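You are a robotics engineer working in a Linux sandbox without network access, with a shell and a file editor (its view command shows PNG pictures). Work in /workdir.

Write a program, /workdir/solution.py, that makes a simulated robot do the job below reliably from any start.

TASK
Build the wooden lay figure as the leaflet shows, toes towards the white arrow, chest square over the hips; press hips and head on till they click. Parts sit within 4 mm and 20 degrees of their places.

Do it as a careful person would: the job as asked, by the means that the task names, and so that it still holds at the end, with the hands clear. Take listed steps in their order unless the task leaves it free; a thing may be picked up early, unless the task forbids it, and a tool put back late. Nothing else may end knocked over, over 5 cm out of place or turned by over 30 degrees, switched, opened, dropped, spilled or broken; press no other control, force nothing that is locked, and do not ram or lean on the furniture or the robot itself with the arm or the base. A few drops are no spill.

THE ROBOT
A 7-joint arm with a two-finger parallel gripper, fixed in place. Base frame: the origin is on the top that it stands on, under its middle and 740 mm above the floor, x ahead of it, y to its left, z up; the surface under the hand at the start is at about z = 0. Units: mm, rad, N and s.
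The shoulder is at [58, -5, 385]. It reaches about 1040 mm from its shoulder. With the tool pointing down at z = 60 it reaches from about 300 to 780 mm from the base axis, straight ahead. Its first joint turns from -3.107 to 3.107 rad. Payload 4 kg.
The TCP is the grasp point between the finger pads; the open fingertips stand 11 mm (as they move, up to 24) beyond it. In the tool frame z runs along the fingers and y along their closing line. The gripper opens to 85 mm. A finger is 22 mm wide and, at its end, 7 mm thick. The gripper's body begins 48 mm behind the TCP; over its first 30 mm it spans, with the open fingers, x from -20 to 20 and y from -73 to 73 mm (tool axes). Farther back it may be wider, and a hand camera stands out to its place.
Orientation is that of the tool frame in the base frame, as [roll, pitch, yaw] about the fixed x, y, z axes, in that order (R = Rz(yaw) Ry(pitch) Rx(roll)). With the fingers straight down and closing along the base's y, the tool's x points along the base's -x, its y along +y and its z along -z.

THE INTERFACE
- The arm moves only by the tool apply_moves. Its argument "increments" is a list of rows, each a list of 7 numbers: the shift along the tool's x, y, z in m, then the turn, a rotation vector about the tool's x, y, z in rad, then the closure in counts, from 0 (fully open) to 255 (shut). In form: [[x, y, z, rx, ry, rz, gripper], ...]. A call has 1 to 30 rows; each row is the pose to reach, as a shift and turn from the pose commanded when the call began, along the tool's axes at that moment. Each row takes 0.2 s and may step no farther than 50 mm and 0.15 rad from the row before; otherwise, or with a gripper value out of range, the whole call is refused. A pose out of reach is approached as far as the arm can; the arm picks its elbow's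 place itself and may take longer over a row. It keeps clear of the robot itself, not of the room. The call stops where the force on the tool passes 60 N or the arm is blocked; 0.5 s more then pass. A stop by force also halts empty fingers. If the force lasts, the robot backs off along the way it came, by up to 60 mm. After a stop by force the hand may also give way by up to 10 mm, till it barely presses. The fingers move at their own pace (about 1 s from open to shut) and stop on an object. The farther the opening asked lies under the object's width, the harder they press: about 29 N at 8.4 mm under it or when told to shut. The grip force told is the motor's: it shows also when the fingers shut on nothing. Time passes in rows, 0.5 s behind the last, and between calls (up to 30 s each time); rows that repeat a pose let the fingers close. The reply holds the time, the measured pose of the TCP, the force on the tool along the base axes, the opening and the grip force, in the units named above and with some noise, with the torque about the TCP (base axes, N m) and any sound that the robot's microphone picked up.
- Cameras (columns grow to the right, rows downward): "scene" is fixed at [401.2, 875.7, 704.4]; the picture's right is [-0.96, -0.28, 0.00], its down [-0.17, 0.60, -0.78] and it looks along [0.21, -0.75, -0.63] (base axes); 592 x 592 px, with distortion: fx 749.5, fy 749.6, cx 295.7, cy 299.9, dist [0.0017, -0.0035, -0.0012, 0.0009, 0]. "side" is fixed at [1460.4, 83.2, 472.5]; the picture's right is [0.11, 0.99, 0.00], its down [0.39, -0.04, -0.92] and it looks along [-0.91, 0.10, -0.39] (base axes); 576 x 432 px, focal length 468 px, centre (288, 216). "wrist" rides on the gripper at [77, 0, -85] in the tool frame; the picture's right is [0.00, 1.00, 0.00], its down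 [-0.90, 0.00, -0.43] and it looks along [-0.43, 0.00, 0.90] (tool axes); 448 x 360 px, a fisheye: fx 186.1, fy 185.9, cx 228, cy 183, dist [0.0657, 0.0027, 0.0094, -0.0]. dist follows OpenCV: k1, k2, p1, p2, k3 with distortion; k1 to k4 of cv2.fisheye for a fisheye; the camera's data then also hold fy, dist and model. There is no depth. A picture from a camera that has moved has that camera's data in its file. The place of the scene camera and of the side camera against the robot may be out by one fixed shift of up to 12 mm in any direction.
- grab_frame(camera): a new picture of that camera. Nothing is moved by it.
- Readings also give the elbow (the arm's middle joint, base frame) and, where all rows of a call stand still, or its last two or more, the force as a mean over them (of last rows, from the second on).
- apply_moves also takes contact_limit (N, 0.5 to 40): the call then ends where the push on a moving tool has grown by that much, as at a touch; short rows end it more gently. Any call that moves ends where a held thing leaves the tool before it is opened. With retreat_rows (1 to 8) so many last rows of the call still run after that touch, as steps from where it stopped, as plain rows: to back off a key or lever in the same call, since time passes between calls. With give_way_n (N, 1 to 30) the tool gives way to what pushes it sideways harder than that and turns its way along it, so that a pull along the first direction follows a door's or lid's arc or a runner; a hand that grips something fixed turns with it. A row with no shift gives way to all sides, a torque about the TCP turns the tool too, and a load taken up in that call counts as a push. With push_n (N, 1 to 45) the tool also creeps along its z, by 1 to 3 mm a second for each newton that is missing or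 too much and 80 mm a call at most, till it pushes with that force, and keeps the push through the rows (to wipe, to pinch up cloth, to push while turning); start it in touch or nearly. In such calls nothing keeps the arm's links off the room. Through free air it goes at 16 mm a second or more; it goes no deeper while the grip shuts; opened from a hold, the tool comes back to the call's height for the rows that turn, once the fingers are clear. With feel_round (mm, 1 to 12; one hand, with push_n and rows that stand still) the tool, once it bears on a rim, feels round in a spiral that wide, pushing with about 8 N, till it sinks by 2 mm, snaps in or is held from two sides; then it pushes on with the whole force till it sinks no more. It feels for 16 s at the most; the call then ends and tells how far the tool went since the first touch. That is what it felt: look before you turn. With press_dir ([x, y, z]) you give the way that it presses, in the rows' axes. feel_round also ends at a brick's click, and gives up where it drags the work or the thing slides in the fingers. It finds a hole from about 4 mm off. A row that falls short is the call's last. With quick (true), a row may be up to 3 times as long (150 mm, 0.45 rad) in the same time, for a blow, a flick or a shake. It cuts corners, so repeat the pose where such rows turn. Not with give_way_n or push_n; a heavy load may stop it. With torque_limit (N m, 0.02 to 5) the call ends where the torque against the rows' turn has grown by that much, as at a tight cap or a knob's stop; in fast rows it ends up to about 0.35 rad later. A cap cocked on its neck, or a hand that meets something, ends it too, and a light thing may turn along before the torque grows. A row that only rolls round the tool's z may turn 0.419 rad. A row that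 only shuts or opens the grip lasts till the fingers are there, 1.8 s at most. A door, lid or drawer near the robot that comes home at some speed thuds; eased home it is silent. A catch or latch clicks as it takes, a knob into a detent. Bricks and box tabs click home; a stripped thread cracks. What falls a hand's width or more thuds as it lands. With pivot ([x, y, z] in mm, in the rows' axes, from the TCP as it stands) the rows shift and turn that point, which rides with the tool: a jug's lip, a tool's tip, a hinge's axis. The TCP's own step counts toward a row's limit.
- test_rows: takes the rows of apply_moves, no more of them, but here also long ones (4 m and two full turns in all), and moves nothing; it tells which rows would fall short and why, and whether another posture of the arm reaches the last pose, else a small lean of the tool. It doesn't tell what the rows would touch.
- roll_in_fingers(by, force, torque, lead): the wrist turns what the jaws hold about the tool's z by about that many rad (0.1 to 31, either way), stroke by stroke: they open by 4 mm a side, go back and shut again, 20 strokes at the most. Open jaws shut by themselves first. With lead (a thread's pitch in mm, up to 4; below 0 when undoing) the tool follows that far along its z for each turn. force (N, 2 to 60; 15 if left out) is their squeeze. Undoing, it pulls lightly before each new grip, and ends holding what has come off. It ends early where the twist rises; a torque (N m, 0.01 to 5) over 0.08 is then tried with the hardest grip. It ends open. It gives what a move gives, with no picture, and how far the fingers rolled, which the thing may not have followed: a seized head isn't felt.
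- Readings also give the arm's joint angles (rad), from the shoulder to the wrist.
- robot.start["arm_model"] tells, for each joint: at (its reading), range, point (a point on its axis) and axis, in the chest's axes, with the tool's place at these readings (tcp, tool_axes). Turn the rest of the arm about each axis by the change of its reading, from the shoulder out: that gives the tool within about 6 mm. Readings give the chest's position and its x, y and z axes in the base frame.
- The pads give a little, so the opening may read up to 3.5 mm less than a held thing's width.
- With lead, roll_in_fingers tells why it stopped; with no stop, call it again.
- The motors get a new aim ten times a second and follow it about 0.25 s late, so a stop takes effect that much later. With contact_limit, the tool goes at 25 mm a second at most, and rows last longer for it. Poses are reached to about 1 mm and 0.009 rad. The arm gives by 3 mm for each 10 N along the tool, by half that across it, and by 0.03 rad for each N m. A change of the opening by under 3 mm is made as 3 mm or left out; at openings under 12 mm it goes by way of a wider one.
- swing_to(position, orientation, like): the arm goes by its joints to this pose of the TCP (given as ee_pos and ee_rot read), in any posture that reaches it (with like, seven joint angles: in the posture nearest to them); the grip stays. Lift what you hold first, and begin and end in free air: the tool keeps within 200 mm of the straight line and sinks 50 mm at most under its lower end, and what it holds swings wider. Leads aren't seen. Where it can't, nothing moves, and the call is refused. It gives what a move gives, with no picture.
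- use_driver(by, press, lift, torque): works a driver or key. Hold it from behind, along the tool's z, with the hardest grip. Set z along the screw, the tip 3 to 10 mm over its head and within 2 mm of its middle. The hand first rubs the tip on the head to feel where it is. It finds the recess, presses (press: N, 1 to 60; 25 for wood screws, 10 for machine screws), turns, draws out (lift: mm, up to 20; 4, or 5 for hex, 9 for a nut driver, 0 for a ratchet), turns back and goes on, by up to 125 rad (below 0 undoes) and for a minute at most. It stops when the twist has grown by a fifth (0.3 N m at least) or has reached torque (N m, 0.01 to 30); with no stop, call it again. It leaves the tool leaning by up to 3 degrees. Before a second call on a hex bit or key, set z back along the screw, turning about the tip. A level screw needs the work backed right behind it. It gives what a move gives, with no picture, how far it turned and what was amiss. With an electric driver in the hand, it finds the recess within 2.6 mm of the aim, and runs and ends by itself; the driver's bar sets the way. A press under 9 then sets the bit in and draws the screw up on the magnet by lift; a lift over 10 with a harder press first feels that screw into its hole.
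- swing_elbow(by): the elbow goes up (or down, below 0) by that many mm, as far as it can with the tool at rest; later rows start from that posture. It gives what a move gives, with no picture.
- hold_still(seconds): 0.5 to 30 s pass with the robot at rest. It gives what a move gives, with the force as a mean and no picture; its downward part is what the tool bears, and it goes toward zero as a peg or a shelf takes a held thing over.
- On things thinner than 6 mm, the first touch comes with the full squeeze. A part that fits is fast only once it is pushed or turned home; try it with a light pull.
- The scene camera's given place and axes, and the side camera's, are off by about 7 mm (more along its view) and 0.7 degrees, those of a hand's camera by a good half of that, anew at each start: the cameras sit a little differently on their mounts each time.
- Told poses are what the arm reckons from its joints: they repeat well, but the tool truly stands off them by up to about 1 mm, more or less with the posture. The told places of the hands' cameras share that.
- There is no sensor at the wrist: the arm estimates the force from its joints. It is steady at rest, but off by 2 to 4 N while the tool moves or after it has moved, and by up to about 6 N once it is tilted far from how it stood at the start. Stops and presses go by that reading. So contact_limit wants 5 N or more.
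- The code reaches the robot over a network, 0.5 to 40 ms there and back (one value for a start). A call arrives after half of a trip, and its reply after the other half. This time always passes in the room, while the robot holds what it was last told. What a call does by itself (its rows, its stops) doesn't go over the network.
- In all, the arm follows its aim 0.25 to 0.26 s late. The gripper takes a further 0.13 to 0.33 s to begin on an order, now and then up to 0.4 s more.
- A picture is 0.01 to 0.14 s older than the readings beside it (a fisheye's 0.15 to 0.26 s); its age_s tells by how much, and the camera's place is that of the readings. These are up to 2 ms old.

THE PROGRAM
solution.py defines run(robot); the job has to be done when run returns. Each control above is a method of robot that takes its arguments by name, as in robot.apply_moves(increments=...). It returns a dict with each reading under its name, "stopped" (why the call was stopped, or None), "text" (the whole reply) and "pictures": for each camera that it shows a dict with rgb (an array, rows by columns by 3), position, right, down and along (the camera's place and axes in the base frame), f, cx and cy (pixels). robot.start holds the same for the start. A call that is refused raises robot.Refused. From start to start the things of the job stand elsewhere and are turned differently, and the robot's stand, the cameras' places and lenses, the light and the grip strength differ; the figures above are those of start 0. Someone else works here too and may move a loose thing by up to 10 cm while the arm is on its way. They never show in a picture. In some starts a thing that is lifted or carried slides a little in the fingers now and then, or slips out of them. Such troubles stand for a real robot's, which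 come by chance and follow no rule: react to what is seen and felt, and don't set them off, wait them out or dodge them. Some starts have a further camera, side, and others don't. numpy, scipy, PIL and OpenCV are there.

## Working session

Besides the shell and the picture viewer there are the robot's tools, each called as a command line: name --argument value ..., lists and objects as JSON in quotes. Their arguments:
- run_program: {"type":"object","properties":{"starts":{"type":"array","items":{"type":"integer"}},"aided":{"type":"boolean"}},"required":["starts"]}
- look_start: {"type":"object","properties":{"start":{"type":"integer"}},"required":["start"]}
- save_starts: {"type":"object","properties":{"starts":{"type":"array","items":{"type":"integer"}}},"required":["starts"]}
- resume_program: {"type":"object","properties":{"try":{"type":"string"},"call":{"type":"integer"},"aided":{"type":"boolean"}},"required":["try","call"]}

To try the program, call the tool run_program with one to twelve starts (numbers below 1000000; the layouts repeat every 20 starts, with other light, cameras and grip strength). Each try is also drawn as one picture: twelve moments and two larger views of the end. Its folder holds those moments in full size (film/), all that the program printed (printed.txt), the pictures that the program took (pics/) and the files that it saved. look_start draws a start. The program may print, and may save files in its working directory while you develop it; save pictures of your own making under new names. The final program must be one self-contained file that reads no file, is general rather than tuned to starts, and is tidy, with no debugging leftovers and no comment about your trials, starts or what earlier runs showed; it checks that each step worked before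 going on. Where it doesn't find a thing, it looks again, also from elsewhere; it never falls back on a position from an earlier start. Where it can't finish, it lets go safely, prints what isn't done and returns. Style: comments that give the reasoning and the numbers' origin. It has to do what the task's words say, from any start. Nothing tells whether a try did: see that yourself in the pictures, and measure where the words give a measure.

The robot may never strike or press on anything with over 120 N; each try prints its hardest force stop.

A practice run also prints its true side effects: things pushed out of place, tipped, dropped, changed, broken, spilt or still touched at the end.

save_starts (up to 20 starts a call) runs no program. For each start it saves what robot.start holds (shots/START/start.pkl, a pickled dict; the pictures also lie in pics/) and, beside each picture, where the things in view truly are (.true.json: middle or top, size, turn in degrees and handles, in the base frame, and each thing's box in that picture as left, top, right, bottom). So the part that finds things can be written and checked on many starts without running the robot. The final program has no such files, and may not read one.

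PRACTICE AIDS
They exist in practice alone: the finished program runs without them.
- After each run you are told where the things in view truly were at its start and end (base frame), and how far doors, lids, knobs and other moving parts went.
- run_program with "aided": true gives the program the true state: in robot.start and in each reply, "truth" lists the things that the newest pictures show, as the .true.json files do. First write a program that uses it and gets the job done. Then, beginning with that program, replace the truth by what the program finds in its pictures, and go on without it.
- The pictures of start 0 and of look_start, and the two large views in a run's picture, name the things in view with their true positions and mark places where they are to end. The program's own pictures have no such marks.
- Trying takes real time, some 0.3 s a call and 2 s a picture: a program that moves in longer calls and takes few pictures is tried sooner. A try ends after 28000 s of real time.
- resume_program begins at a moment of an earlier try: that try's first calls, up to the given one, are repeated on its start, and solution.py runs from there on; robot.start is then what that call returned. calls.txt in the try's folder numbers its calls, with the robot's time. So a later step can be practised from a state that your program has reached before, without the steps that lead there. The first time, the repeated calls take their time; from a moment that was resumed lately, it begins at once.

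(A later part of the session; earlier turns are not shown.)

```bash
cd /workdir; cat src/h_find.py src/i_parts.py src/k_survey.py
```

```text
# --------------------------------------------------------------------------
# Finding things in pictures
# --------------------------------------------------------------------------

def log_colour(view, blur):
    return np.log(cv2.GaussianBlur(view.rgb.astype(np.float32), (0, 0), blur) + 8)


def on_picture(view, image, points):
    """The image's values where the points show; NaN outside the picture and where the hand is."""
    uv = view.project(points)
    cols, rows = np.moveaxis(np.round(uv).astype(int), -1, 0)
    height, width = image.shape[:2]
    inside = (cols >= 0) & (cols < width) & (rows >= 0) & (rows < height)
    cols, rows = cols * inside, rows * inside
    values = image[rows, cols].astype(np.float32)
    values[~(inside & view.open_field()[rows, cols])] = np.nan
    return values


def find_board(views):
    """The grey board: the rectangle of its size along whose edges the table outside is redder than the inside."""
    cell = 6.0
    size, (long, wide) = 330, np.round(BOARD_HALF / cell).astype(int)
    ticks = (np.arange(size) - size // 2) * cell
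    centre = np.array([450.0, 0.0])  # the field covers all that the arm reaches ahead of it
    flat = grid(ticks, ticks).reshape(size, size, 2)
    points = np.dstack([flat + centre, np.full((size, size), BOARD_TOP)])
    maps = [on_picture(view, log_colour(view, 1.0) @ np.float32([1, 0, -1]), points) for view in views]
    best = (-np.inf, None)
    for yaw in np.arange(0, np.pi, 0.04):
        source = (flat @ turn(Z * yaw)[:2, :2].T / cell + size // 2).astype(np.float32)
        score = 0
        for red in maps:
            red = cv2.remap(red, source[..., 1], source[..., 0], cv2.INTER_NEAREST, borderValue=np.nan)
            for axis, reach, length in ((0, long, wide), (1, wide, long)):
                rise = np.clip(np.nan_to_num(np.roll(red, -2, axis) - np.roll(red, 2, axis)), -0.25, 0.25)
                rise = ndimage.uniform_filter1d(rise, 2 * length, 1 - axis) * np.sqrt(length)
                score = score + np.roll(rise, -reach, axis) - np.roll(rise, reach, axis)
        spot = np.unravel_index(score.argmax(), score.shape)
        if score[spot] > best[0]:
            best = (score[spot], shift([*centre, 0]) @ turn(Z * yaw) @ shift([*flat[spot], 0]))
    return Body("board", best[1])


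def find_stand(views, board):
    """The stand: a dark disc on the board, with a white arrow 40 mm from its middle."""
    xs, ys = (np.arange(-half, half, 2.0) for half in BOARD_HALF)
    points = apply(board.pose, grid(xs, ys, [DISC_TOP])).reshape(len(xs), len(ys), 3)
    maps = np.array([on_picture(view, log_colour(view, 0.5)[..., 2], points) for view in views])
    maps -= np.nanmedian(maps, (1, 2), keepdims=True)
    light = np.nansum(maps, 0) / np.maximum(np.isfinite(maps).sum(0), 1)
    radius = 2 * np.linalg.norm(grid(*[np.arange(-35, 36)] * 2), axis=1).reshape(71, 71)
    disc, ring = radius < 52, (radius > 60) & (radius < 70)
    darker = cv2.filter2D(np.clip(light, -0.7, 0.2), -1, ring / ring.sum() - disc / disc.sum())
    white = ndimage.gaussian_filter(light, 2) - ndimage.median_filter(light, 21)
    yaws = np.arange(0, 2 * np.pi, 0.05)
    scores = np.array([darker + 0.5 * np.roll(white, np.round(20 * heading(yaw + np.pi / 2)[:2]).astype(int), (0, 1))
                       for yaw in yaws])[:, 27:-27, 27:-27]
    k, i, j = np.unravel_index(scores.argmax(), scores.shape)
    return Body("stand", board.pose @ shift([xs[i + 27], ys[j + 27], 0]) @ turn(Z * yaws[k]))


def orient_board(views, board):
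    """Turn the board's frame so that the wooden holder stands where its shape has it."""
    def match(pose):
        return fit([Body("holder", pose)], views, reaches=(6, 4, 2), doubt=(5, 0.01))[0]
    board.pose = max(board.pose, board.pose @ turn(Z * np.pi), key=match)


def level(height):
    """A hold for fit: the body stands upright with its origin at this height."""
    def rows(body):
        lean = np.cross(body.pose[:3, 2], Z)
        return np.array([[0, 0, 1, 0, 0, 0, height - body.pose[2, 3]],
                         [0, 0, 0, 300, 0, 0, 300 * lean[0]], [0, 0, 0, 0, 300, 0, 300 * lean[1]]]) * 3
    return rows


def find_leaflet(views, board):
    """The leaflet behind the board: the leaning sheet whose margin is whiter than what lies round it."""
    rim = np.vstack([grid(np.linspace(-200, 200, 9), [0]), grid([-210, 210], np.linspace(0.05, 0.9, 5)),
                     grid(np.linspace(-200, 200, 5), [1])])
    out = np.column_stack([np.trunc(rim[:, 0] / 210), np.trunc(2 * rim[:, 1] - 1)])
    face = np.array([X, [0, 139, 265]])
    blues = [log_colour(view, 0.8)[..., 2] for view in views]
    best, places = np.array([0, 220, 0]), grid(np.arange(-300, 301, 15), np.arange(-100, 121, 10), np.arange(-0.5, 0.51, 0.05))
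    for reach in (14.0, 6.0):
        places = best + places
        score = 0
        cos, sin = np.cos(places[:, 2:]), np.sin(places[:, 2:])
        sides = []
        for side in (-reach, reach):
            x, y, z = ((rim + side * out * [1, 1 / 300]) @ face).T
            sides.append(apply(board.pose, np.stack([places[:, :1] + cos * x - sin * y,
                                                     places[:, 1:2] + sin * x + cos * y, z + 0 * cos], -1)))
        for view, blue in zip(views, blues):
            step = on_picture(view, blue, sides[0]) - on_picture(view, blue, sides[1])
            score = score + np.clip(np.nan_to_num(step), -0.5, 0.5).sum(1)
        best, places = places[score.argmax()], grid(np.arange(-20, 21, 4), np.arange(-16, 17, 4), np.arange(-0.08, 0.081, 0.016))
    return Body("leaflet", board.pose @ shift([*best[:2], 0]) @ turn(Z * best[2]))


def colour_maps(view, board):
    """Two maps from 0 to 1: how much each pixel looks like wood, and like yellow cloth.

    Wood is told from what it lies on, the board or the table, whose colour there is taken
    from the pixels round about. Shadows only darken, so they count for nothing.
    """
    if view.maps is None:
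        # Plain differences suit bright pictures, and ratios suit shade.
        logs = log_colour(view, 0.7)
        levels = np.exp(logs)
        tones = np.dstack([levels[..., 1], levels[..., 0] - levels[..., 2], logs[..., :1] - logs[..., [2, 1]]])
        on_board, around = (view.silhouette(apply(board.pose, box_points([*-half, 9], [*half, 9], 20)))
                            for half in (BOARD_HALF, BOARD_HALF + [130, 80]))
        inner, outer = (how(np.uint8(on_board), np.ones((5, 5))) > 0 for how in (cv2.erode, cv2.dilate))
        wood = np.ones(on_board.shape, np.float32)
        # With each background go the rises of the four tones at which a pixel is surely wood.
        for own, applies, sure in ((inner, wood > 0, [999, 42, 0.3, 9]), (around & ~outer, ~inner, [52, 55, 0.3, 0.14])):
            own = own & view.open_field()
            back = usual = np.median(tones[own], 0) if own.sum() > 100 else np.zeros(4)
            for slack in (1.5, 1.0, 0.7, 0.7):
                plain = np.float32(own & (np.abs((tones - back) / sure) < slack).all(2))[::4, ::4, None]
                sums = ndimage.gaussian_filter(np.dstack([tones[::4, ::4] * plain, plain]), (6, 6, 0))
                back = cv2.resize((sums[..., :4] + 1e-4 * usual) / (sums[..., 4:] + 1e-4), wood.shape[::-1])
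            wood[applies] = np.minimum(wood, np.clip(((tones - back) / sure).max(2), 0, 1))[applies]
        # Yellow has its green nearer to its red than wood has.
        yellow = np.uint8((logs @ [-1, 2, -1] > 0.36) | (levels @ [-1, 2, -1] > 42))
        yellow = cv2.morphologyEx(yellow, cv2.MORPH_OPEN, np.ones((9, 9)))
        yellow = ndimage.binary_fill_holes(cv2.morphologyEx(yellow, cv2.MORPH_CLOSE, np.ones((15, 15))))
        view.maps = np.dstack([wood * ~yellow, yellow])
    return view.maps


def carve(views, board, points, channel):
    """For each point, how far the pictures agree that wood (0) or cloth (1) shows there; near ones count more."""
    total, weights, count = np.zeros((3, len(points)))
    for view in views:
        value = on_picture(view, colour_maps(view, board)[..., channel], points)
        weight = np.isfinite(value) / np.sum((points - view.eye) ** 2, 1) ** 1.5
        total, weights, count = total + weight * np.nan_to_num(value), weights + weight, count + (weight > 0)
    return np.where(count > 1, total / (weights + 1e-30), 0)


def rest_poses(kind):
    """The ways in which a part may rest on a level top at z = 0, its middle over the origin."""
    shape, poses = SHAPES[kind], []
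    for down in RESTS[kind]:
        pose = axes(Y if down[1] == 0 else X, -np.array(down, float)).T
        corners, middle = apply(pose, shape.hull), apply(pose, shape.middle)
        poses.append(shift([-middle[0], -middle[1], -corners[:, 2].min()]) @ pose)
    return poses


class Volume:
    """Where the pictures agree on wood, in a box (low and high x and y in the board's frame)."""

    CELL = 3.0

    def __init__(self, views, room, low, high, known):
        self.room, board = room, room.board
        ticks = [np.arange(a, b, self.CELL) for a, b in zip([*low, 0], [*high, 84])]
        self.place = board.pose @ shift([*low, 0])
        points = apply(board.pose, grid(*ticks))
        wood = carve(views, board, points, 0) * (points[:, 2] > room.ground(points) - 1)
        self.points, self.wood = points, wood.reshape([len(t) for t in ticks])
        self.floor = points[::len(ticks[2])].copy()
        self.floor[:, 2] = room.ground(self.floor)
        for body in known:
            self.remove(body)

    def remove(self, body):
        """Take out the wood that this body accounts for."""
        wood = self.wood.reshape(-1)
        near = np.flatnonzero((wood > 0.3) & (np.linalg.norm(self.points - body.middle, axis=1) < body.shape.radius + 5))
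        points = self.points[near]
        wood[near[(cKDTree(body.cloud()).query(points)[0] < 3) | body.shape.inside(apply(inv(body.pose), points))]] = 0.3

    def at(self, points, order):
        cells = apply(inv(self.place), points) / self.CELL
        return ndimage.map_coordinates(self.wood, np.moveaxis(cells, -1, 0), order=order, cval=0.3)

    def agreement(self, shape, poses, order=1):
        """For each pose: how much more wood there is just inside the shape than just outside."""
        inside, outside = (points @ poses[:, :3, :3].transpose(0, 2, 1) + poses[:, None, :3, 3] for points in shape.probes)
        aloft = outside[..., 2] > self.room.ground(outside) + 2
        return (self.at(inside, order) ** 2).mean(1) - 0.6 * (self.at(outside, order) ** 2 * aloft).sum(1) / (aloft.sum(1) + 1)

    def guesses(self, kind, count):
        """The likeliest distinct poses of a kind of part."""
        shape, poses = SHAPES[kind], []
        for rest in rest_poses(kind):
            # The thickest place of the part is tried on every column that shows wood at its height.
            core = apply(rest, shape.core)
            spots = self.floor[self.at(self.floor + core[2] * Z, 1) > 0.62][::2]
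            upright = kind in ROUND and abs(rest[2, 2]) > 0.9
            for yaw in np.arange(0, 2 * np.pi, 9 if upright else 6 / shape.radius):
                tried = np.tile(turn(Z * yaw) @ shift(-core * [1, 1, 0]) @ rest, (len(spots), 1, 1))
                tried[:, :3, 3] += spots
                poses.append(tried)
        poses = np.concatenate(poses)
        scores = np.concatenate([self.agreement(shape, some, 0) for some in np.array_split(poses, len(poses) // 4000 + 1)])
        found = []
        while len(found) < count and len(scores) and scores.max() > 0.15:
            best = poses[scores.argmax()]
            found.append(self.polish(shape, best))
            scores[pose_gap(kind, best, poses) < 0.3 * shape.radius] = 0
        return found

    def polish(self, shape, pose):
        """Climb to the best pose nearby, in all six directions."""
        for size in (3, 3, 3, 3, 2, 2, 2, 1, 1, 1):
            middle = apply(pose, shape.middle)
            steps = size * np.vstack([np.zeros(6), np.eye(6), -np.eye(6)])
            tried = np.array([shift(step[:3]) @ turn(step[3:] / shape.radius, middle) @ pose for step in steps])
            pose = tried[self.agreement(shape, tried).argmax()]
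        return pose


def pose_gap(kind, pose, poses):
    """How far the ends of a part lie apart between poses; turns that leave it looking the same don't count."""
    shape = SHAPES[kind]
    ends = shape.middle + shape.half * np.vstack([np.eye(3), -np.eye(3)])[[2, 5] if kind in ROUND else slice(None)]
    gaps = [np.linalg.norm(ends @ poses[..., :3, :3].swapaxes(-1, -2) + poses[..., None, :3, 3] - apply(pose @ twin, ends),
                           axis=-1).max(-1) for twin in TWINS.get(kind, [np.eye(4)])]
    return np.min(gaps, 0)


def nearest_views(views, point, count):
    seeing = [view for view in views if view.shows(point[None], 12)[0]]
    return sorted(seeing, key=lambda view: np.linalg.norm(view.eye - point))[:count]


def rivals(body):
    """Poses that fill nearly the same room as the body's, and so may be mistaken for it."""
    def over(about):
        return [turn(np.pi * axis, about) for axis in (X, Y)]
    if body.kind == "arm":
        others = [shift(Z * slide) @ end @ turn(Z * roll, 17.3 * X) for slide in (-6, 0, 6) for roll in (0, np.pi)
                  for end in (np.eye(4), turn(np.pi * X, -41 * Z))]
    elif body.kind == "shin":
        others = [turn(Z * roll) for roll in np.arange(1, 6) * np.pi / 3]
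    elif body.kind in ("head", "ball"):
        others = [turn(tilt * heading(k * np.pi / 2), body.shape.core[2] * Z) for tilt in (0.35, 0.8) for k in range(4)]
    else:
        others = over(body.shape.core[2] * Z if body.kind == "hips" else body.shape.middle)[:1]
    return [Body(body.kind, body.pose @ other) for other in others]


def best_fit(body, views, others):
    """Fit the body and its rivals to the pictures, and keep the pose that matches best."""
    for _ in range(2):
        tried = [body] + rivals(body)
        matches = [fit([one], views, others, (4, 3, 2, 2), (4, 0.2))[0] for one in tried]
        best = int(np.argmax(np.add(matches, 0.01 * (np.arange(len(tried)) == 0))))
        body.pose, body.match = tried[best].pose, matches[best]
        if best == 0:
            break
    return body


def find_parts(views, room, low, high, wanted, known):
    """The wanted parts (a list of kinds) that lie in the box, as far as they are found there."""
    volume, found, wanted = Volume(views, room, low, high, known), [], list(wanted)
    # Small parts fit inside large ones, so the large and the plain cases are taken out first.
    for good, count in ((0.88, 4), (0.75, 8), (0.55, 12)):
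        for kind in ("chest", "hips", "shin", "thigh", "head", "arm", "ball"):
            while kind in wanted:
                tried = [Body(kind, pose) for pose in volume.guesses(kind, count)]
                for body in tried:
                    body.match = fit([body], nearest_views(views, body.middle, 5), known + found, (4, 3, 2, 2), (4, 0.2))[0]
                    body.filled = volume.agreement(body.shape, body.pose[None])[0]
                tried = [body for body in tried if body.match > good and body.filled > 0.15]
                if not tried:
                    break
                best = max(tried, key=lambda body: body.match + 0.5 * body.filled)
                found.append(best_fit(best, nearest_views(views, best.middle, 5), known + found))
                volume.remove(found[-1])
                wanted.remove(kind)
    return found


def find_cloth(views, board):
    """Points all over the yellow shirts, and over the thin board that sticks out 30 mm under a folded one."""
    ticks = np.arange(-680, 681, 8.0), np.arange(-230, 380, 8.0), np.arange(4, 121, 8.0)
    points = apply(board.pose, grid(*ticks))
    cloth = carve(views, board, points, 1).reshape([len(t) for t in ticks]) > 0.7
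    # Cloth lies on the table, so nothing counts that has no cloth under it.
    cloth &= ndimage.binary_opening(cloth[..., :3].any(2), np.ones((3, 3)))[..., None]
    cloth = np.flip(np.logical_or.accumulate(np.flip(cloth, 2), 2), 2)
    return points[(cloth & ~ndimage.binary_erosion(cloth)).ravel()]


# --------------------------------------------------------------------------
# Looking the table over
# --------------------------------------------------------------------------

def camera_poses(eye, target, rolls=12, dips=(0.0, 0.25, 0.5)):
    """Tool poses that put the wrist camera at eye and show target, clear of the fingers.

    A dip shows the target that far above the picture's middle. Gives (dip, pose) pairs.
    """
    straight = axes(X if abs(unit(target - eye)[0]) < 0.9 else Y, target - eye, eye)
    return [(dip, straight @ turn(Z * roll) @ turn(-X * dip) @ inv(MOUNT))
            for roll in np.arange(rolls) * 2 * np.pi / rolls for dip in dips]


class Survey:
    """Looks the table over: the board, the stand, what is in the way, and the camera's own mounting."""

    def __init__(self, driver):
        self.driver, self.room = driver, driver.room
        self.views = []
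        self.holder, self.pins = Body("holder", np.eye(4)), Body("pins", np.eye(4))

    def view_from(self, eye, target, prefer=None):
        """Take a picture of target from eye, or from as near to eye as the arm gets."""
        for nearer in (0, 50, 110):
            moved = eye + nearer * (0.3 * Z - unit(eye * [1, 1, 0]))
            choices = [(0.5 * abs(dip - 0.3) + 0.3 * angle(T[:3, 2], -Z) + (prefer(T) if prefer else 0), T)
                       for dip, T in camera_poses(moved, target)]
            if self.driver.go_to_any(choices):
                self.views.append(self.driver.look())
                return self.views[-1]
        return None

    def find_board(self):
        driver, room = self.driver, self.room
        # Till the leaflet is found, nothing below its height of 265 mm counts as free.
        room.clouds["unseen"] = grid(span(150, 1000, 15), span(-600, 900, 15), [268])
        driver.glide(shift(Z * max(0, 335 - driver.tool[2, 3])) @ driver.tool)
        self.views.append(driver.look())
        self.scene = driver.look("scene")
        board = find_board([self.scene, *self.views])
        for x in (-130, 130):
            self.view_from(apply(board.pose, [x, 0, 430]), apply(board.pose, [x / 2, 0, 0]))
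        board = find_board([self.scene, *self.views])
        wrist = driver.mountings["wrist"]
        fit([board], self.views, reaches=(8, 6, 4, 3), hold=level(0), mounting=wrist)
        orient_board(self.views, board)
        self.stand = find_stand(self.views[1:], board)
        fit([self.stand, board], self.views, reaches=(4, 3, 2), hold=level(0), mounting=wrist)
        self.board = room.board = board
        self.leaflet = find_leaflet([self.scene, *self.views], board)
        del room.clouds["unseen"]
        # Till the parts and the cloth are found, nothing below their height counts as free.
        room.clouds["unseen"] = apply(board.pose, grid(span(-650, 650, 15), span(-250, 350, 15), [115]))
        self.note_fixtures()

    def note_fixtures(self):
        self.holder.pose = self.pins.pose = self.board.pose
        self.room.note(self.holder, self.pins, self.stand, self.leaflet)
        rim = box_points([*-BOARD_HALF, BOARD_TOP], [*BOARD_HALF, BOARD_TOP], 3)
        self.room.clouds["rim"] = apply(self.board.pose, rim[np.isclose(np.abs(rim[:, :2]), BOARD_HALF).any(1)])

    def calibrate(self):
        """See the stand from four sides, the hand rolled and tilted differently each time."""
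        middle, wrist = apply(self.stand.pose, 60 * Z), self.driver.mountings["wrist"]
        for k in range(4):
            side = self.stand.pose[:3, :3] @ heading(np.pi / 4 + k * np.pi / 2)
            self.view_from(middle + 120 * side + 180 * Z, middle, lambda T: 1.5 * angle(T[:3, 0], side))
        fit([self.stand, self.board], self.views, hold=level(0), mounting=wrist)

    def overview(self):
        """Pictures from 280 mm up, in two rows along the board and 30 mm past its ends."""
        for x, y in [(x, 105) for x in np.linspace(350, -350, 5)] + [(x, -125) for x in np.linspace(-350, 350, 5)]:
            self.view_from(apply(self.board.pose, [x, y, 285]), apply(self.board.pose, [0.85 * x, 0.6 * y, 0]))
        fit([self.stand, self.board], self.views, reaches=(3, 2, 2), hold=level(0), mounting=self.driver.mountings["wrist"])
        self.note_fixtures()
```

```bash
cd /workdir; cat src/j_plan.py src/m_job.py
```

```text
# --------------------------------------------------------------------------
# Choosing a grasp that serves both for taking a part up and for setting it down
# --------------------------------------------------------------------------

ALL_ROUND = [heading(yaw) for yaw in np.arange(24) * np.pi / 12]
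# Where a part can be pinched: (middle between the pads, closing lines, width, cost).
PINCHES = {
    "shin": [(41 * Z, ALL_ROUND, 18.2, 0)],
    "thigh": [(41 * Z, ALL_ROUND, 22.0, 0)],
    "hips": [(9 * Z, [X, -X], 52.2, 0), (9 * Z, [Y, -Y], 31.4, 0)],
    "ball": [(8 * Z, ALL_ROUND, 26.0, 0)],
    "chest": [(40 * Z, [Y, -Y], 34.6, 0), (40 * Z, [X, -X], 56.8, 0.8)],
    "arm": [([8, 0, 4], [X, -X], 27.0, 0), ([5, 0, 5.7], [Y, -Y], 11.4, 0), ([17.3, 0, -52], [X, -X], 12.4, 0.5)],
    "head": [(27 * Z, ALL_ROUND, 28.2, 0)],
}
# Where on the pad the pinch lies: (back from the tip, off the pad's middle, cost). Near an edge it holds worse.
PADS = [(depth, side, deep + 0.05 * abs(side)) for depth, deep in ((11, 0), (7.5, 0.15), (5, 0.45), (3.5, 0.9))
        for side in (0, -3.5, 3.5, -7, 7)]
BACK_OFF = 45.0  # mm behind a grasp from which the hand comes in along its fingers
HOVER = 40.0     # mm over a part's way in at which the swings begin and end


class Place:
    """Where a part is to go: the poses that will do, and how far it slides down into them.

    drop is how far above its seat the part may be let go, where the fingers have no room lower down.
    """

    def __init__(self, poses, depth=0.0, drop=0.0, costs=None):
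        self.poses, self.depth, self.drop = np.array(poses), depth, drop
        self.costs = np.zeros(len(poses)) if costs is None else costs


class Stop:
    """One end of a move: the tool's pose at the part, the posture that it swings to, and the open width."""

    def __init__(self, cost, tool, posture, opening):
        self.cost, self.tool, self.posture, self.opening = cost, tool, posture, opening


class Plan:
    def __init__(self, cost, part, grasp, width, pick, place, goal, put):
        self.cost, self.part, self.grasp, self.width, self.pick = cost, part, grasp, width, pick
        self.place, self.goal, self.put = place, goal, put


@functools.lru_cache(maxsize=None)
def grasp_table(kind):
    """Tool poses in the part's frame, with their widths and costs: a row for each way in, a column for each pad."""
    pinches = [(axes(closing, -Z, middle) @ turn(Y * lean), width, cost) for middle, closings, width, cost in PINCHES[kind]
               for closing in closings for lean in np.arange(48) * np.pi / 24]
    poses = np.array([[pose @ shift([side, 0, depth - finger_tip(width)]) for depth, side, _ in PADS]
                      for pose, width, _ in pinches])
    widths, costs = np.array([pinch[1:] for pinch in pinches]).T
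    return poses, widths, costs[:, None] + np.array(PADS)[:, 2]


def swept(width, back):
    """The room that the hand takes while it moves this far along its fingers."""
    return hand_boxes(width) - [[0, 0, back], [0, 0, 0]]


def tight(gap):
    """The cost of passing something at this distance; 1.5 mm is what pictures and arm may be off together."""
    return np.where(gap > 1.5, 3 / np.clip(gap, 1.5, 6) - 0.5, np.inf)


class Planner:
    def __init__(self, driver):
        self.driver, self.room, self.kin = driver, driver.room, driver.kin

    def rough_cost(self, tools):
        """A quick rating of tool poses: upright is best; infinite where they are plainly out of reach."""
        reach = np.linalg.norm(tools[..., :3, 3] - self.kin.wrist * tools[..., :3, 2] - self.kin.points[1], axis=-1)
        stretch = reach / (self.kin.upper + self.kin.fore)
        cost = 0.35 * angle(tools[..., :3, 2], -Z) ** 2 + 2 * np.abs(tools[..., 2, 1]) + 8 * np.maximum(stretch - 0.9, 0)
        possible = (stretch > 0.3) & (stretch < 0.985) & (tools[..., 2, 2] < 0.05) & (np.abs(tools[..., 2, 1]) < 0.45)
        return np.where(possible, cost, np.inf)

    def floor_cost(self, tools, width):
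        return 0.4 * tight(self.room.floor_gaps(tools, hand_boxes(width)) + 0.4)

    def stop(self, cost, tool, opening, way, points):
        """The stop with the easiest posture from which the arm can follow this way, or None."""
        postures = self.kin.postures(way[0])
        for q in postures[np.argsort(self.driver.effort(postures))][:4]:
            followed = self.driver.track(q, way)
            if followed is not None and self.room.arm_gap(followed, points) > 12:
                return Stop(cost + 2 * self.kin.strain(followed).max() + 0.25 * abs(q[2]), tool, q, opening)
        return None

    def room_to_take(self, tool, width, lift, own, near):
        """(cost, opening) for coming in over a part (own, its points) and lifting it."""
        best = (np.inf, None)
        for spare in (6.0, 4.0, 2.5):
            boxes = swept(width + 2 * spare, BACK_OFF)
            if best[0] > tight(spare + 1):
                gap = min(self.room.gap(tool, boxes, own, 6) + 1, self.room.gap(tool, boxes, near, 6),
                          3 * self.room.floor_gap(tool, boxes))
                best = min(best, (tight(gap), width + 2 * spare), key=lambda choice: choice[0])
        rising = [shift(Z * height) @ tool for height in span(0, lift, 10)]
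        return best if best[1] and self.room.gap(rising, hand_boxes(width), near, 2, 1.5) > 1.5 else (np.inf, None)

    def room_to_put(self, tool, width, place, own, near):
        """(cost, drop) for bringing a part down to its place and letting go of it."""
        best, boxes = (np.inf, None), swept(width + 7, BACK_OFF)
        for drop in np.arange(0, place.drop + 0.1, 2.0):
            raised = shift(Z * drop) @ tool
            if best[0] > 0.08 * drop:
                cost = 0.08 * drop + tight(self.room.gap(raised, boxes, near, 6)) + self.floor_cost(raised, width)[0]
                if (cost < best[0] and self.room.gap(raised, boxes, own, 2) > 0.5 and self.room.gap(
                        [shift(Z * height) @ tool for height in span(drop, place.depth + HOVER, 10)],
                        hand_boxes(width), near, 2, 1.5) > 1.5):
                    best = (cost, drop)
        return best

    def plan(self, part, places, lift=HOVER, patience=400):
        """The cheapest way found to bring the part to one of the places in one grasp, or None."""
        grasps, widths, costs = grasp_table(part.kind)
        goals = [(place, goal, extra) for place in places for goal, extra in zip(place.poses, place.costs)]
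        poses, extras = np.array([goal[1] for goal in goals]), np.array([goal[2] for goal in goals])
        # First the ways in that the arm reaches at both ends; then the pads that stay off the table.
        second = extras + self.rough_cost(poses @ grasps[:, None, 0])
        first = costs + self.rough_cost(part.pose @ grasps[:, 0])[:, None]
        first[~np.isfinite(second.min(1))] = np.inf
        for i in np.flatnonzero(np.isfinite(first[:, 0])):
            first[i] += self.floor_cost(part.pose @ grasps[i], widths[i])
        # Pads of one way in tend to fail together, so its later pads wait till other ways were tried.
        bound = first + second.min(1)[:, None]
        order = np.argsort(bound + 0.12 * np.argsort(np.argsort(first, 1), 1), None)
        points = self.room.points([part])
        own = thin(part.shape.points, 3.0)
        near_pick, near_put = self.room.around(points, [part.middle]), self.room.around(points, poses[:, :3, 3])
        best, puts, hopeless = None, {}, set()
        for i, pad in zip(*np.unravel_index(order[np.isfinite(bound.flat[order])], bound.shape)):
            limit = best.cost - 0.05 if best else np.inf
            if bound[i, pad] >= limit or i in hopeless:
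                continue
            patience -= 1
            if patience < 0:
                break
            grasp, width, pick = grasps[i, pad], widths[i], None
            tool = part.pose @ grasp
            cost, opening = self.room_to_take(tool, width, lift, apply(part.pose, own), near_pick)
            for j in np.argsort(second[i])[:12]:
                if first[i, pad] + second[i, j] + (pick.cost if pick else cost) >= limit:
                    break
                place, goal, _ = goals[j]
                key = np.round(goal @ grasp + 1e-4, 2).tobytes()  # turned parts give the same poses many times over
                if key not in puts and (i, j) not in hopeless:
                    room, drop = self.room_to_put(goal @ grasp, width, place, apply(goal, own), near_put)
                    puts[key] = None
                    if first[i, pad] + second[i, j] + cost + room < limit:
                        low, high = (shift(Z * height) @ goal @ grasp for height in (drop, place.depth + HOVER))
                        puts[key] = self.stop(room, low, width + 7, [high, low, low @ shift(-BACK_OFF * Z)], points)
                        hopeless |= set() if puts[key] else {(i, j)}
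                if not puts.get(key):
                    continue
                pick = pick or self.stop(cost, tool, opening, [tool @ shift(-BACK_OFF * Z), tool, shift(Z * lift) @ tool], points)
                if not pick:
                    hopeless.add(i)
                    break
                total = first[i, pad] + second[i, j] + pick.cost + puts[key].cost
                if total < limit:
                    best, limit = Plan(total, part, grasp, width, pick, place, goal, puts[key]), total - 0.05
                    patience = min(patience, 60)
        return best




class Seat(Place):
    """A place in the figure, given in the frame of the part that carries the rod or hole for it."""

    def __init__(self, kind, carrier, local, depth, drop):
        self.kind, self.carrier, self.local, self.depth, self.drop = kind, carrier, local, depth, drop

    @property
    def pose(self):
        return self.carrier.pose @ self.local

    @property
    def poses(self):
        return [self.pose @ twin for twin in alike(self.kind)]

    @property
    def costs(self):
        return np.zeros(len(alike(self.kind)))


def alike(kind):
    spins = [turn(Z * yaw) for yaw in np.arange(24) * np.pi / 12] if kind in ROUND else [np.eye(4)]
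    return [spin @ twin for spin in spins for twin in TWINS.get(kind, [np.eye(4)])]


def tidy(part):
    if part.kind == "ball" and part.pose[2, 2] < 0:
        part.pose = part.pose @ TWINS["ball"][1]
    if part.kind in ROUND and abs(part.pose[2, 2]) < 0.99:
        part.pose = axes(Z, part.pose[:3, 2], part.pose[:3, 3])


class Job:
    def __init__(self, robot):
        self.driver = Driver(robot)
        self.room, self.survey, self.planner = self.driver.room, Survey(self.driver), Planner(self.driver)
        self.loose, self.figure, self.held = [], [], None

    def prepare(self):
        s = self.survey
        s.find_board(), s.calibrate(), s.overview()
        self.figure = [s.stand]
        self.loose = find_parts(s.views[3:], self.room, (-440, -225), (440, 230),
                                [k for k, n in PARTS.items() for _ in range(n)], [s.holder, s.stand, s.leaflet])
        for part in self.loose:
            tidy(part)
        self.room.note(*self.loose)
        self.room.clouds["cloth"] = find_cloth(s.views[3:], s.board)
        del self.room.clouds["unseen"]

    @property
    def bodies(self):
        return self.loose + self.figure + [self.survey.holder]

    def look(self):
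        view = self.driver.look()
        if self.held:
            view.carried = [Body(self.held.kind, view.tool @ self.in_hand)]
        return view

    def stereo(self, offsets):
        driver, home, views = self.driver, self.driver.aim @ self.driver.drift, []
        points = self.room.points()
        for offset in offsets:
            for rise in (0, 25, 50):
                goal = shift(Z * rise) @ home @ shift(offset)
                way = [between(a, goal, share) for a in (driver.tool, home) for share in (0.3, 0.65, 1)]
                postures = driver.track(driver.joints, way[:3])
                if (postures is not None and self.room.arm_gap(postures, points) > 8 and self.room.floor_gap(way, driver.boxes()) > 5
                        and self.room.gap(way, driver.boxes(), points) > 5):
                    driver.glide(goal)
                    views.append(self.look())
                    break
        driver.glide(home)
        return views + [self.look()]

    def go(self, posture):
        route = self.driver.route(posture)
        if route is None:
            raise Trouble("no clear way")
        self.driver.swing(route)

    def take(self, plan):
        driver, part = self.driver, plan.part
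        driver.grip(plan.pick.opening)
        self.go(plan.pick.posture)
        views = self.stereo([[-25, 40, 0], [-25, -40, 0]])
        before = part.pose
        best_fit(part, views, self.bodies)
        note("take", part.kind, len(views), part.match, *gap6(before, part.pose))
        tool = part.pose @ plan.grasp
        driver.glide(tool @ shift(-BACK_OFF * Z))
        stopped = driver.glide(tool, contact_limit=8)
        note(" at", stopped, *gap6(tool, driver.tool))
        self.in_hand = inv(driver.tool) @ part.pose
        driver.grip(plan.width - 9)
        driver.rest()
        note(" width", driver.width, driver.reading["gripper_force"], *gap6(tool, driver.tool))
        self.held = part
        self.loose.remove(part)
        del self.room.clouds[part]
        self.check_hold()
        driver.glide(shift(Z * HOVER) @ driver.tool, step=10)
        self.check_hold()
        points = apply(self.in_hand, part.shape.points[np.argsort(part.shape.points[:, 2])])
        driver.load = np.array([[c.min(0), c.max(0)] for c in np.array_split(points, 6)])

    def check_hold(self, view=None):
        view = view or self.look()
        body = view.carried[0]
        match = fit([body], [view], (), (3, 2, 2), (1.0, 0.03))[0]
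        now = inv(view.tool) @ body.pose
        mouth = np.array([0, 0, -22 if body.kind == "arm" else 0])
        note(" hold", match, apply(now, mouth) - apply(self.in_hand, mouth), np.degrees(rotvec(now @ inv(self.in_hand))), self.driver.width)
        return now

    def insert(self, plan):
        driver, part, seat = self.driver, self.held, plan.place
        variant = inv(seat.pose) @ plan.goal
        self.go(plan.put.posture)
        views = self.stereo([[0, 35, 0], [0, -35, 0]])
        now = self.check_hold(views[-1])
        before = seat.pose
        match = fit([Group(self.figure)], views, self.bodies, (4, 3, 2, 2), (1.5, 0.003))
        note("insert", len(views), match, *gap6(before, seat.pose))
        self.in_hand = shift(Y * (apply(now, [0, 0, 0]) - self.in_hand[:3, 3])[1]) @ self.in_hand
        goal = seat.pose @ variant
        tool = goal @ inv(self.in_hand)
        drop = (plan.put.tool @ inv(plan.grasp) @ inv(plan.goal))[2, 3]
        driver.glide(shift(Z * (seat.depth + 3)) @ tool, step=15)
        note(" entry", *gap6(shift(Z * (seat.depth + 3)) @ tool, driver.tool), driver.reading["force"])
        self.look()
        stopped = driver.glide(shift(Z * (seat.depth - 5)) @ tool, step=1.0, contact_limit=5)
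        note(" in", stopped and driver.reading["stopped"], driver.tool[:3, 3] - tool[:3, 3], driver.reading["force"])
        if stopped:
            down = driver.tool[:3, :3].T @ -Z
            driver.move(np.zeros((3, 6)), push_n=8, feel_round=3, press_dir=down.tolist())
            note(" feel", driver.tool[:3, 3] - tool[:3, 3], extra(driver.reading))
            tool[:2, 3] = driver.tool[:2, 3]
        stopped = driver.glide(shift(Z * (drop + 0.5)) @ tool, step=5, contact_limit=10)
        note(" down", stopped and driver.reading["stopped"], driver.tool[:3, 3] - tool[:3, 3], driver.reading["force"], extra(driver.reading))
        if part.kind in ("hips", "head"):
            for k in range(3):
                stopped = driver.glide(shift(Z * -5) @ driver.tool, step=0.5, contact_limit=15)
                note(" press", driver.tool[:3, 3] - tool[:3, 3], driver.reading["force"], extra(driver.reading))
                if "click" in driver.reading["text"] or driver.reading["force"][2] > 40:
                    break
            driver.glide(shift(Z * 1) @ tool)
        self.check_hold()
        driver.grip(plan.put.opening)
        self.held, driver.load, part.pose = None, driver.load[:0], goal
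        driver.glide(driver.tool @ shift(-BACK_OFF * Z), step=10)
        self.figure.append(part)
        self.room.note(*self.figure)
        views = self.stereo([[-25, 40, 0], [-25, -40, 0]])
        fit([Group(self.figure[:-1])], views, self.bodies, (3, 2, 2), (1.0, 0.002))
        match = fit([part], views, self.bodies, (6, 4, 3, 2, 2), (3, 0.1))
        note(" seated", len(views), match, *gap6(seat.pose @ variant, part.pose))
        self.room.note(*self.figure)

    def seats(self, kind):
        stand = self.figure[0]
        get = lambda k: next(b for b in self.figure if b.kind == k)
        if kind == "shin": return [Seat(kind, stand, shift([x, 0, 25]), 125, 4) for x in (-LEG_X, LEG_X)]
        if kind == "thigh": return [Seat(kind, stand, shift([x, 0, 87]), 63, 4) for x in (-LEG_X, LEG_X)]
        if kind == "hips": return [Seat(kind, stand, shift([0, 0, 143]), 7, 0)]
        if kind == "ball": return [Seat(kind, get("hips"), shift([0, 0, 28]), 74, 8)]
        if kind == "chest": return [Seat(kind, get("hips"), shift([0, 0, 44]), 58, 4)]
        if kind == "arm": return [Seat(kind, get("chest"), turn(Z * a) @ shift([21, 0, 50]), 22, 12) for a in (0, np.pi)]
        if kind == "head": return [Seat(kind, get("hips"), shift([0, 0, 94]), 8, 0)]

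    def step(self, kind):
        seats = self.seats(kind)
        for part in [p for p in self.loose if p.kind == kind]:
            plan = self.planner.plan(part, seats)
            if plan is None:
                note("no plan", kind)
                continue
            self.take(plan)
            self.insert(plan)
            seats.remove(plan.place)
```

```bash
cd /workdir; for f in dev_hook.py exp1.py lg.py ld.py pl.py det.py tr.py shp.py viz.py; do echo "#### $f"; cat w/$f; done; ls runs
```

```text
#### dev_hook.py

import pickle, time, traceback, io, os
np.set_printoptions(suppress=True, precision=2, linewidth=200)
NOTES=[]
def note(*a):
    NOTES.append(' '.join(str(np.round(x,2)) if isinstance(x,(float,np.ndarray,np.floating)) else str(x) for x in a))
    with open('notes.txt','a') as f: f.write('%d %s\n'%(Rec.me.n if Rec.me else 0,NOTES[-1]))
def gap6(a,b):
    return b[:3,3]-a[:3,3], np.degrees(rotvec(b@inv(a)))
def extra(r):
    std=('clock','ee_','force','mean force','ft_t','gripper_','joint','elbow','chest')
    return ' | '.join(l for l in r['text'].split('\n') if not l.startswith(std))
class Rec:
    me=None
    def __init__(s,robot,n=0): s.r=robot; s.start=robot.start; s.Refused=robot.Refused; s.n=n; s.log=[]; s.t=0; Rec.me=s
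    def __getattr__(s,name):
        f=getattr(s.r,name)
        def g(**k):
            s.n+=1; t=time.time()
            r=f(**k); s.t+=time.time()-t
            s.log.append((s.n,name,k,{a:b for a,b in r.items() if a not in('pictures',)}))
            return r
        return g
class Pk(pickle.Pickler):
    def persistent_id(s,o):
        if isinstance(o,type) and globals().get(o.__name__) is o and o.__module__==View.__module__: return ('c',o.__name__)
        if isinstance(o,Shape): return ('s',[k for k,v in SHAPES.items() if v is o][0])
        if isinstance(o,Rec): return ('r',0)
class Un(pickle.Unpickler):
    def persistent_load(s,p): return globals()[p[1]] if p[0]=='c' else SHAPES[p[1]] if p[0]=='s' else Rec.me
def _get(s):
    d=dict(s.__dict__); d.update(field=None,maps=None,lab=None); d['rgb']=cv2.imencode('.png',s.rgb)[1]; return d
def _set(s,d):
    s.__dict__.update(d); s.rgb=cv2.imdecode(d['rgb'],1)
    s.lab=cv2.GaussianBlur(cv2.cvtColor(s.rgb.astype(np.float32)/255,cv2.COLOR_RGB2Lab),(0,0),0.6)*np.float32([1,2,2])
View.__getstate__,View.__setstate__=_get,_set
def dump(o,f):
    with open(f,'wb') as h: Pk(h,4).dump(o)
def undump(f): return Un(open(f,'rb')).load()
ALLVIEWS=[]
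_look=Driver.look
def look(s,camera='wrist'):
    v=_look(s,camera); v.n=Rec.me.n; ALLVIEWS.append(v); return v
Driver.look=look
#### exp1.py
RESUME=None
def run(robot):
    t=time.time()
    if RESUME:
        robot=Rec(robot,RESUME[1]); job=undump('/workdir/runs/%s/ck%d.pkl'%RESUME); job.driver.reading=robot.start
    else:
        robot=Rec(robot); job=Job(robot)
    try:
        if not RESUME:
            job.prepare(); job.todo=list(PARTS); dump(job,'ck%d.pkl'%robot.n)
        while job.todo:
            job.step(job.todo.pop(0)); dump(job,'ck%d.pkl'%robot.n)
    except Exception: traceback.print_exc()
    finally:
        dump(dict(job=job,log=robot.log,views=ALLVIEWS),'log.pkl'); print(round(time.time()-t),round(robot.t))
#### lg.py
import sys
exec(open('/workdir/w/core.py').read()); exec(open('/workdir/w/dev_hook.py').read())
from mont import mont
def draw(b,w,others=(),size=130,s=3,at=None):
    bs=b if isinstance(b,list) else [b]
    c=w.project(bs[0].middle if at is None else at); o=np.round(c)-size//2
    im=cv2.warpAffine(w.rgb[...,::-1].copy(),np.float32([[s,0,-o[0]*s],[0,s,-o[1]*s]]),(int(size*s),int(size*s)),flags=cv2.INTER_CUBIC)
    for b in bs:
      for u in (w.project(b.outline(w,others)[0])-o)*s: cv2.circle(im,tuple(np.round(u*8).astype(int)),5,(255,0,0),-1,cv2.LINE_AA,3)
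    return im
def L(run): return undump(f'/workdir/runs/{run}/log.pkl')
def show(log,a,b):
    for n,name,k,r in log:
        if a<=n<=b and name!='grab_frame':
            inc=k.get('increments'); kk={x:y for x,y in k.items() if x not in('increments','like','orientation')}
            print(n,name[:5],(len(inc),(np.array(inc[-1][:6])*1000).round(1)) if inc else '',kk,r.get('clock'),r.get('ee_pos'),r.get('ee_rot'),r.get('force'),r.get('gripper_width'),extra(r)[:300])
#### ld.py
from viz import *
import glob
def load(s):
    f=sorted(glob.glob(f'/workdir/runs/*_start{s}/log.pkl'))[0]
    L=pickle.load(open(f,'rb')); m=Mounting(); m.error=L['E']
    V=[View(p,m,w) for n,c,p,w in L['pics'] if c=='wrist']
    T={}
    for l in L['log']:
        for t in l[4] or []: T[(t['name'],tuple(t['centre']))]=t
    return V,L,list(T.values())
#### pl.py
from det import *
import os
class R:
    def __init__(s,st): s.start=st
def world(s):
    V,L,T,room,known=scene(s)
    d=Driver(R(start(s%20))); d.room.board=room.board
    f=f'parts{s}.pkl'
    if not os.path.exists(f):
        found=find_parts(V[3:],room,(-440,-225),(440,230),[k for k,n in PARTS.items() for _ in range(n)],known)
        pickle.dump(([(b.kind,b.pose) for b in found],find_cloth(V[3:],room.board)),open(f,'wb'))
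    P,C=pickle.load(open(f,'rb')); parts=[Body(*p) for p in P]
    d.room.note(*known,Body('pins',L['board']),*parts); d.room.clouds['cloth']=C
    return d,parts,known[1]
if __name__=='__main__':
  for s in map(int,sys.argv[1:]):
    d,parts,stand=world(s); pl=Planner(d); S=stand.pose
    print('\nstart',s)
    def yaws(T,k): return [T@turn(Z*a) for a in np.arange(24)*np.pi/12] if k in ROUND else [T@t for t in TWINS.get(k,[np.eye(4)])]
    for k,locs,depth,drop in [('shin',[shift([x,0,25]) for x in(-LEG_X,LEG_X)],125,4),('thigh',[shift([x,0,87]) for x in(-LEG_X,LEG_X)],63,4),('hips',[shift(Z*143)],7,0),('ball',[shift(Z*171)],74,8),('chest',[shift(Z*187)],58,4),
        ('arm',[shift([21,0,237]),shift([-21,0,237])@turn(Z*np.pi)],22,12),('head',[shift(Z*237)],8,0)]:
        places=[Place(yaws(S@l,k),depth,drop) for l in locs]
        for b in [b for b in parts if b.kind==k]:
            if k in ROUND:
                if k=='ball' and b.pose[2,2]<0: b.pose=b.pose@TWINS['ball'][1]
                if abs(b.pose[2,2])<.99: b.pose=axes(Z,b.pose[:3,2],b.pose[:3,3])
            t=time.time(); p=pl.plan(b,places); t=time.time()-t
            if p:
                c=inv(p.grasp); 
                print(' %s %.1fs c%.1f (%.1f %.1f) L%d,%d d%d o%.0f-%.0f;'%(k,t,p.cost,p.pick.cost,p.put.cost,np.degrees(angle(p.pick.tool[:3,2],-Z)),np.degrees(angle(p.put.tool[:3,2],-Z)),(p.put.tool@inv(p.grasp))[2,3]-p.goal[2,3]+.1,p.pick.opening,p.width),end='')
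                places.remove(p.place); b.pose=p.goal
            else: print(' ',k,'NONE %.1fs;'%t,end=''); b.pose=places.pop().poses[0]
            d.room.note(b)
#### det.py
from ld import *
import sys
class K: pass
def scene(s):
    V,L,T=load(s); room=Room(None); room.board=Body('board',L['board'])
    known=[Body('holder',L['board']),Body('stand',L['stand']),Body('leaflet',L['leaflet'])]
    return V,L,T,room,known
if __name__=='__main__':
  ims=[]
  for s in map(int,sys.argv[1:]):
    V,L,T,room,known=scene(s); t=time.time()
    found=find_parts(V[3:],room,(-440,-225),(440,230),[k for k,n in PARTS.items() for _ in range(n)],known)
    print(s,len(found),round(time.time()-t,1))
    for b in sorted(found,key=lambda b:list(PARTS).index(b.kind)):
        tt=min([t for t in T if t['name'].endswith(b.kind)],key=lambda t:np.linalg.norm(t['centre']-b.middle))
        e=np.linalg.norm(b.middle-tt['centre']); dt=np.degrees(angle(b.pose[:3,2],Z))-tt['tilt']
        if e>2.5 or abs(dt)>3 or b.match<.85: print('  ',b.kind,(b.middle-tt['centre']).round(1),round(dt),tt['tilt'],'%.2f %.2f'%(b.match,b.filled))
        ims.append(draw(b,nearest_views(V,b.middle,1)[0],known,88,2))
    ims+=[ims[-1]*0]*(10-len(found))
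  mont(ims,'a.png',10)
#### tr.py
import json,glob,pickle,numpy as np
def truth(s):
    T=[]
    for f in sorted(glob.glob(f'/workdir/shots/{s}/pics/*.true.json')):
        for t in json.load(open(f))['things']:
            if not any(u['name']==t['name'] and u['centre']==t['centre'] for u in T): T.append(t)
    return T
def start(s): return pickle.load(open(f'/workdir/shots/{s}/start.pkl','rb'))
#### shp.py
from core import *
import core,pickle,sys
from mont import *
np.set_printoptions(suppress=True,precision=2,linewidth=170)
FWD=axes(Z,-Y)   # loft z -> -y, loft y -> z
OUT=axes(Z,X)
def shin(p): return [Loft('light',[(0,p[0]),(p[1],p[2]),(p[3],p[4]),(p[5],p[6]),(p[7],p[8]),(62,p[9])]),
   Loft('light',[(p[10],p[11],p[12],p[12]),(p[13],p[14],p[15],p[15])],10,FWD)]
def thigh(p): return [Loft('dark',[(0,p[0]),(p[1],p[2])]),Loft('light',[(p[1],p[2]),(p[3],p[4]),(p[5],p[6]),(p[7],p[8]),(p[9],p[10]),(56,p[11])])]
def ball(p): return [Loft('dark',[(0,p[0]),(p[1],p[2]),(8,p[3]),(16-p[1],p[2]),(16,p[0])])]
def chest(p): return [Loft('light',[(0,p[0],p[1]),(p[2],p[3],p[4]),(p[5],p[6],p[7]),(50,p[8],p[9])],p[10])]
def hips(p): return [Loft('light',[(0,p[0],p[1]),(p[2],p[3],p[4]),(p[5],p[6],p[7]),(p[8],p[9],p[10])],p[11]),Loft('steel',[(p[8],p[12]),(100.5,p[12]),(102,1)],sides=16)]
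def head(p): return [Loft('light',[(0,p[0]),(p[1],p[2]),(p[3],p[4]),(p[5],p[6]),(p[7],p[8]),(p[9],p[10]),(p[11],p[12]),(43,p[13])])]
def arm(p): return [Loft('light',[(p[0],p[1]),(p[2],p[3]),(p[4],p[5]),(p[6],p[7]),(p[8],p[9]),(p[10],p[11]),(p[12],p[13]),(p[14],p[15])],place=shift(X*p[16])),
   Loft('dark',[(p[17],p[18]-1,p[19]-1,p[19]),(p[17]+1.5,p[18],p[19],p[19]),(p[20],p[18],p[19],p[19]),(p[21],p[18]-1,p[22],p[22])],6,OUT),Loft('steel',[(p[23],1.2),(p[23]+1,p[24]),(0,p[24])],sides=16)]
def stand(p): return [Loft('black',[(9,55),(p[0],55),(p[1],p[2])],sides=96)]+[Loft('steel',[(p[1],p[3]),(p[4]-1.5,p[3]),(p[4],1)],place=shift(X*s*p[5]),sides=16) for s in(-1,1)]+[Loft('white',[(p[6],p[7],.15),(p[8],.1,.15)],20,shift(Z*p[1])@FWD)]
G=dict(shin=(shin,[6.5,7,7.2,17,6.3,33,8.5,42,9,7.2,6,8,6.5,30,8,2.5]),thigh=(thigh,[6,4,8,9,7.5,22,9.5,40,11,49,10.5,8.3]),ball=(ball,[9,3.5,12.3,13.5]),
 chest=(chest,[18,12,14,23,15,32,28.5,17.5,28,16,2.5]),hips=(hips,[24,14,6,26,15.5,18,24,15,28,18,11,2.5,2]),head=(head,[5.5,8,5.5,9,8,16,12,26,14,34,12.5,40,8.5,4]),
 arm=(arm,[-94,3,-88,5.5,-80,5.5,-74,4.3,-52,6,-44,5.2,-14,7.2,1,6,17.5,-6.5,6.5,6,14,21.5,3.5,-22,2]),stand=(stand,[19,22,52,2,150,12,36,11,49]))
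HOLES=dict(shin=[([0,0,62],Z)],thigh=[([0,0,56],Z)],ball=[([0,0,16],Z)],chest=[([x,0,50],Z) for x in(-21,0,21)],hips=[([x,0,0],-Z) for x in(-12,12)],head=[([0,0,0],-Z)])
core.BORE=2.4; core.PARTS=['shin','thigh','ball','chest','hips','head','arm']
def mk(k,p):
    L=G[k][0](p); return Shape([l for l in L if l.colour!='white'],HOLES.get(k,()),[l for l in L if l.colour=='white'],step=4)
core.SHAPES={k:mk(k,G[k][1]) for k in G}
def draw(b,w,others=(),size=130,s=3):
    c=w.project(b.middle); o=np.round(c)-size//2
    im=cv2.warpAffine(w.rgb[...,::-1].copy(),np.float32([[s,0,-o[0]*s],[0,s,-o[1]*s]]),(size*s,size*s),flags=cv2.INTER_CUBIC)
    for u in (w.project(b.outline(w,others)[0])-o)*s: cv2.circle(im,tuple(np.round(u*8).astype(int)),6,(255,0,0),-1,cv2.LINE_AA,3)
    return im
def shapefit(k,p,bodies,views,others,rounds=(4,3,2,2),prior=.3):
    p=np.array(p,float);p0=p.copy()
    for reach in rounds:
        core.SHAPES[k]=mk(k,p)
        obs=[]
        for i,b in enumerate(bodies):
            b.shape=core.SHAPES[k]
            for w in views[i]:
                pts,n,col=b.outline(w,others,2.)
                if len(pts)<8: continue
                uv=w.project(pts);ac=unit(w.project(pts+.1*n)-uv);m,s=w.find_edges(uv,ac,reach)
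                obs.append((i,w,uv+ac*m[:,None],uv,ac,col,np.sqrt(np.clip((s-1.5)/8,0,1))))
        def poses(x): return [b.pose@shift(y[:3])@turn(y[3:]/30) for b,y in zip(bodies,x[len(p):].reshape(-1,6))]
        def res(x):
            L=G[k][0](x[:len(p)]);out=[(x[:len(p)]-p0)*prior,x[len(p):]*.1];P=poses(x)
            for i,w,e,uv,ac,col,wt in obs:
                eye=apply(inv(P[i]),w.eye);r=np.zeros(len(e))
                for c in set(col):
                    o=[l.outline(eye,1/186) for l in L if l.colour==c];pt=apply(P[i],np.vstack([a for a,_ in o]));n=np.vstack([a for _,a in o])@P[i][:3,:3].T
                    u=w.project(pt);a=unit(w.project(pt+.1*n)-u);s=col==c
                    j=cKDTree(np.c_[u,a*3]).query(np.c_[uv[s],ac[s]*3])[1]; r[s]=((e[s]-u[j])*a[j]).sum(1)
                out.append(r*wt)
            return np.concatenate(out)
        x=np.r_[p,np.zeros(6*len(bodies))];r=res(x)
        J=np.array([(res(x+.15*e)-res(x-.15*e))/.3 for e in np.eye(len(x))]).T; J=np.clip(J,-4,4)
        d=np.zeros(len(x))
        for it in range(6):
            w_=1/(1+((r+J@d)/.7)**2)**2; w_[:len(x)]=1; d=-np.linalg.solve(J.T@(J*w_[:,None])+.5*np.eye(len(x)),J.T@(r*w_))
        for b,P in zip(bodies,poses(x+d)): b.pose=P
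        p=(x+d)[:len(p)]
    core.SHAPES[k]=mk(k,p)
    for b in bodies: b.shape=core.SHAPES[k]
    print(k,np.round(p,1).tolist(),'res',np.median(np.abs(r)).round(2));
    return p
def from_truth(t):
    k=t['name'].split()[-1]; b=Body(k,np.eye(4)); y=np.radians(t['yaw'])
    R=turn(Z*y)
    if k=='shin': R=R@turn(Z*0)
    if t['tilt']>20: R=R@turn(X*np.radians(t['tilt']))
    b.pose=shift(t['centre'])@R@shift(-b.shape.middle); return b
if __name__=='__main__':
    from rect import views,V,truth
    B=[from_truth(t) for t in truth[:11]]
    ims=[]
    for i,b in enumerate(B):
        ws=[w for w,v in zip(views,V) if v['tag'][0]==i]
        if ws: ims.append(draw(b,ws[0],size=200,s=2))
        print(i,b.kind,len(ws))
    mont(ims,'a.png',4)
#### viz.py
from core import *
from mont import *
from tr import start,truth
import pickle,time
np.set_printoptions(suppress=True,precision=2,linewidth=170)
def draw(b,w,others=(),size=130,s=3,at=None):
    bs=b if isinstance(b,list) else [b]
    c=w.project(bs[0].middle if at is None else at); o=np.round(c)-size//2
    im=cv2.warpAffine(w.rgb[...,::-1].copy(),np.float32([[s,0,-o[0]*s],[0,s,-o[1]*s]]),(int(size*s),int(size*s)),flags=cv2.INTER_CUBIC)
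    for b in bs:
      for u in (w.project(b.outline(w,others)[0])-o)*s: cv2.circle(im,tuple(np.round(u*8).astype(int)),5,(255,0,0),-1,cv2.LINE_AA,3)
    return im
def full(bs,w,s=1,others=()):
    im=cv2.resize(w.rgb[...,::-1],None,fx=s,fy=s,interpolation=cv2.INTER_CUBIC)
    for b in bs:
      for u in (w.project(b.outline(w,others)[0])+.5)*s-.5: cv2.circle(im,tuple(np.round(u*8).astype(int)),5,(255,0,0),-1,cv2.LINE_AA,3)
    return im
STAND={0:(562,96,135),11:(415,420,90),15:(465,370,90),17:(465,270,90)}
002_start14
003_start14
004_start14
005_start0
005_start1
006_start22
006_start24
006_start27
006_start30
006_start32
006_start39
007_start39
008_start39
```

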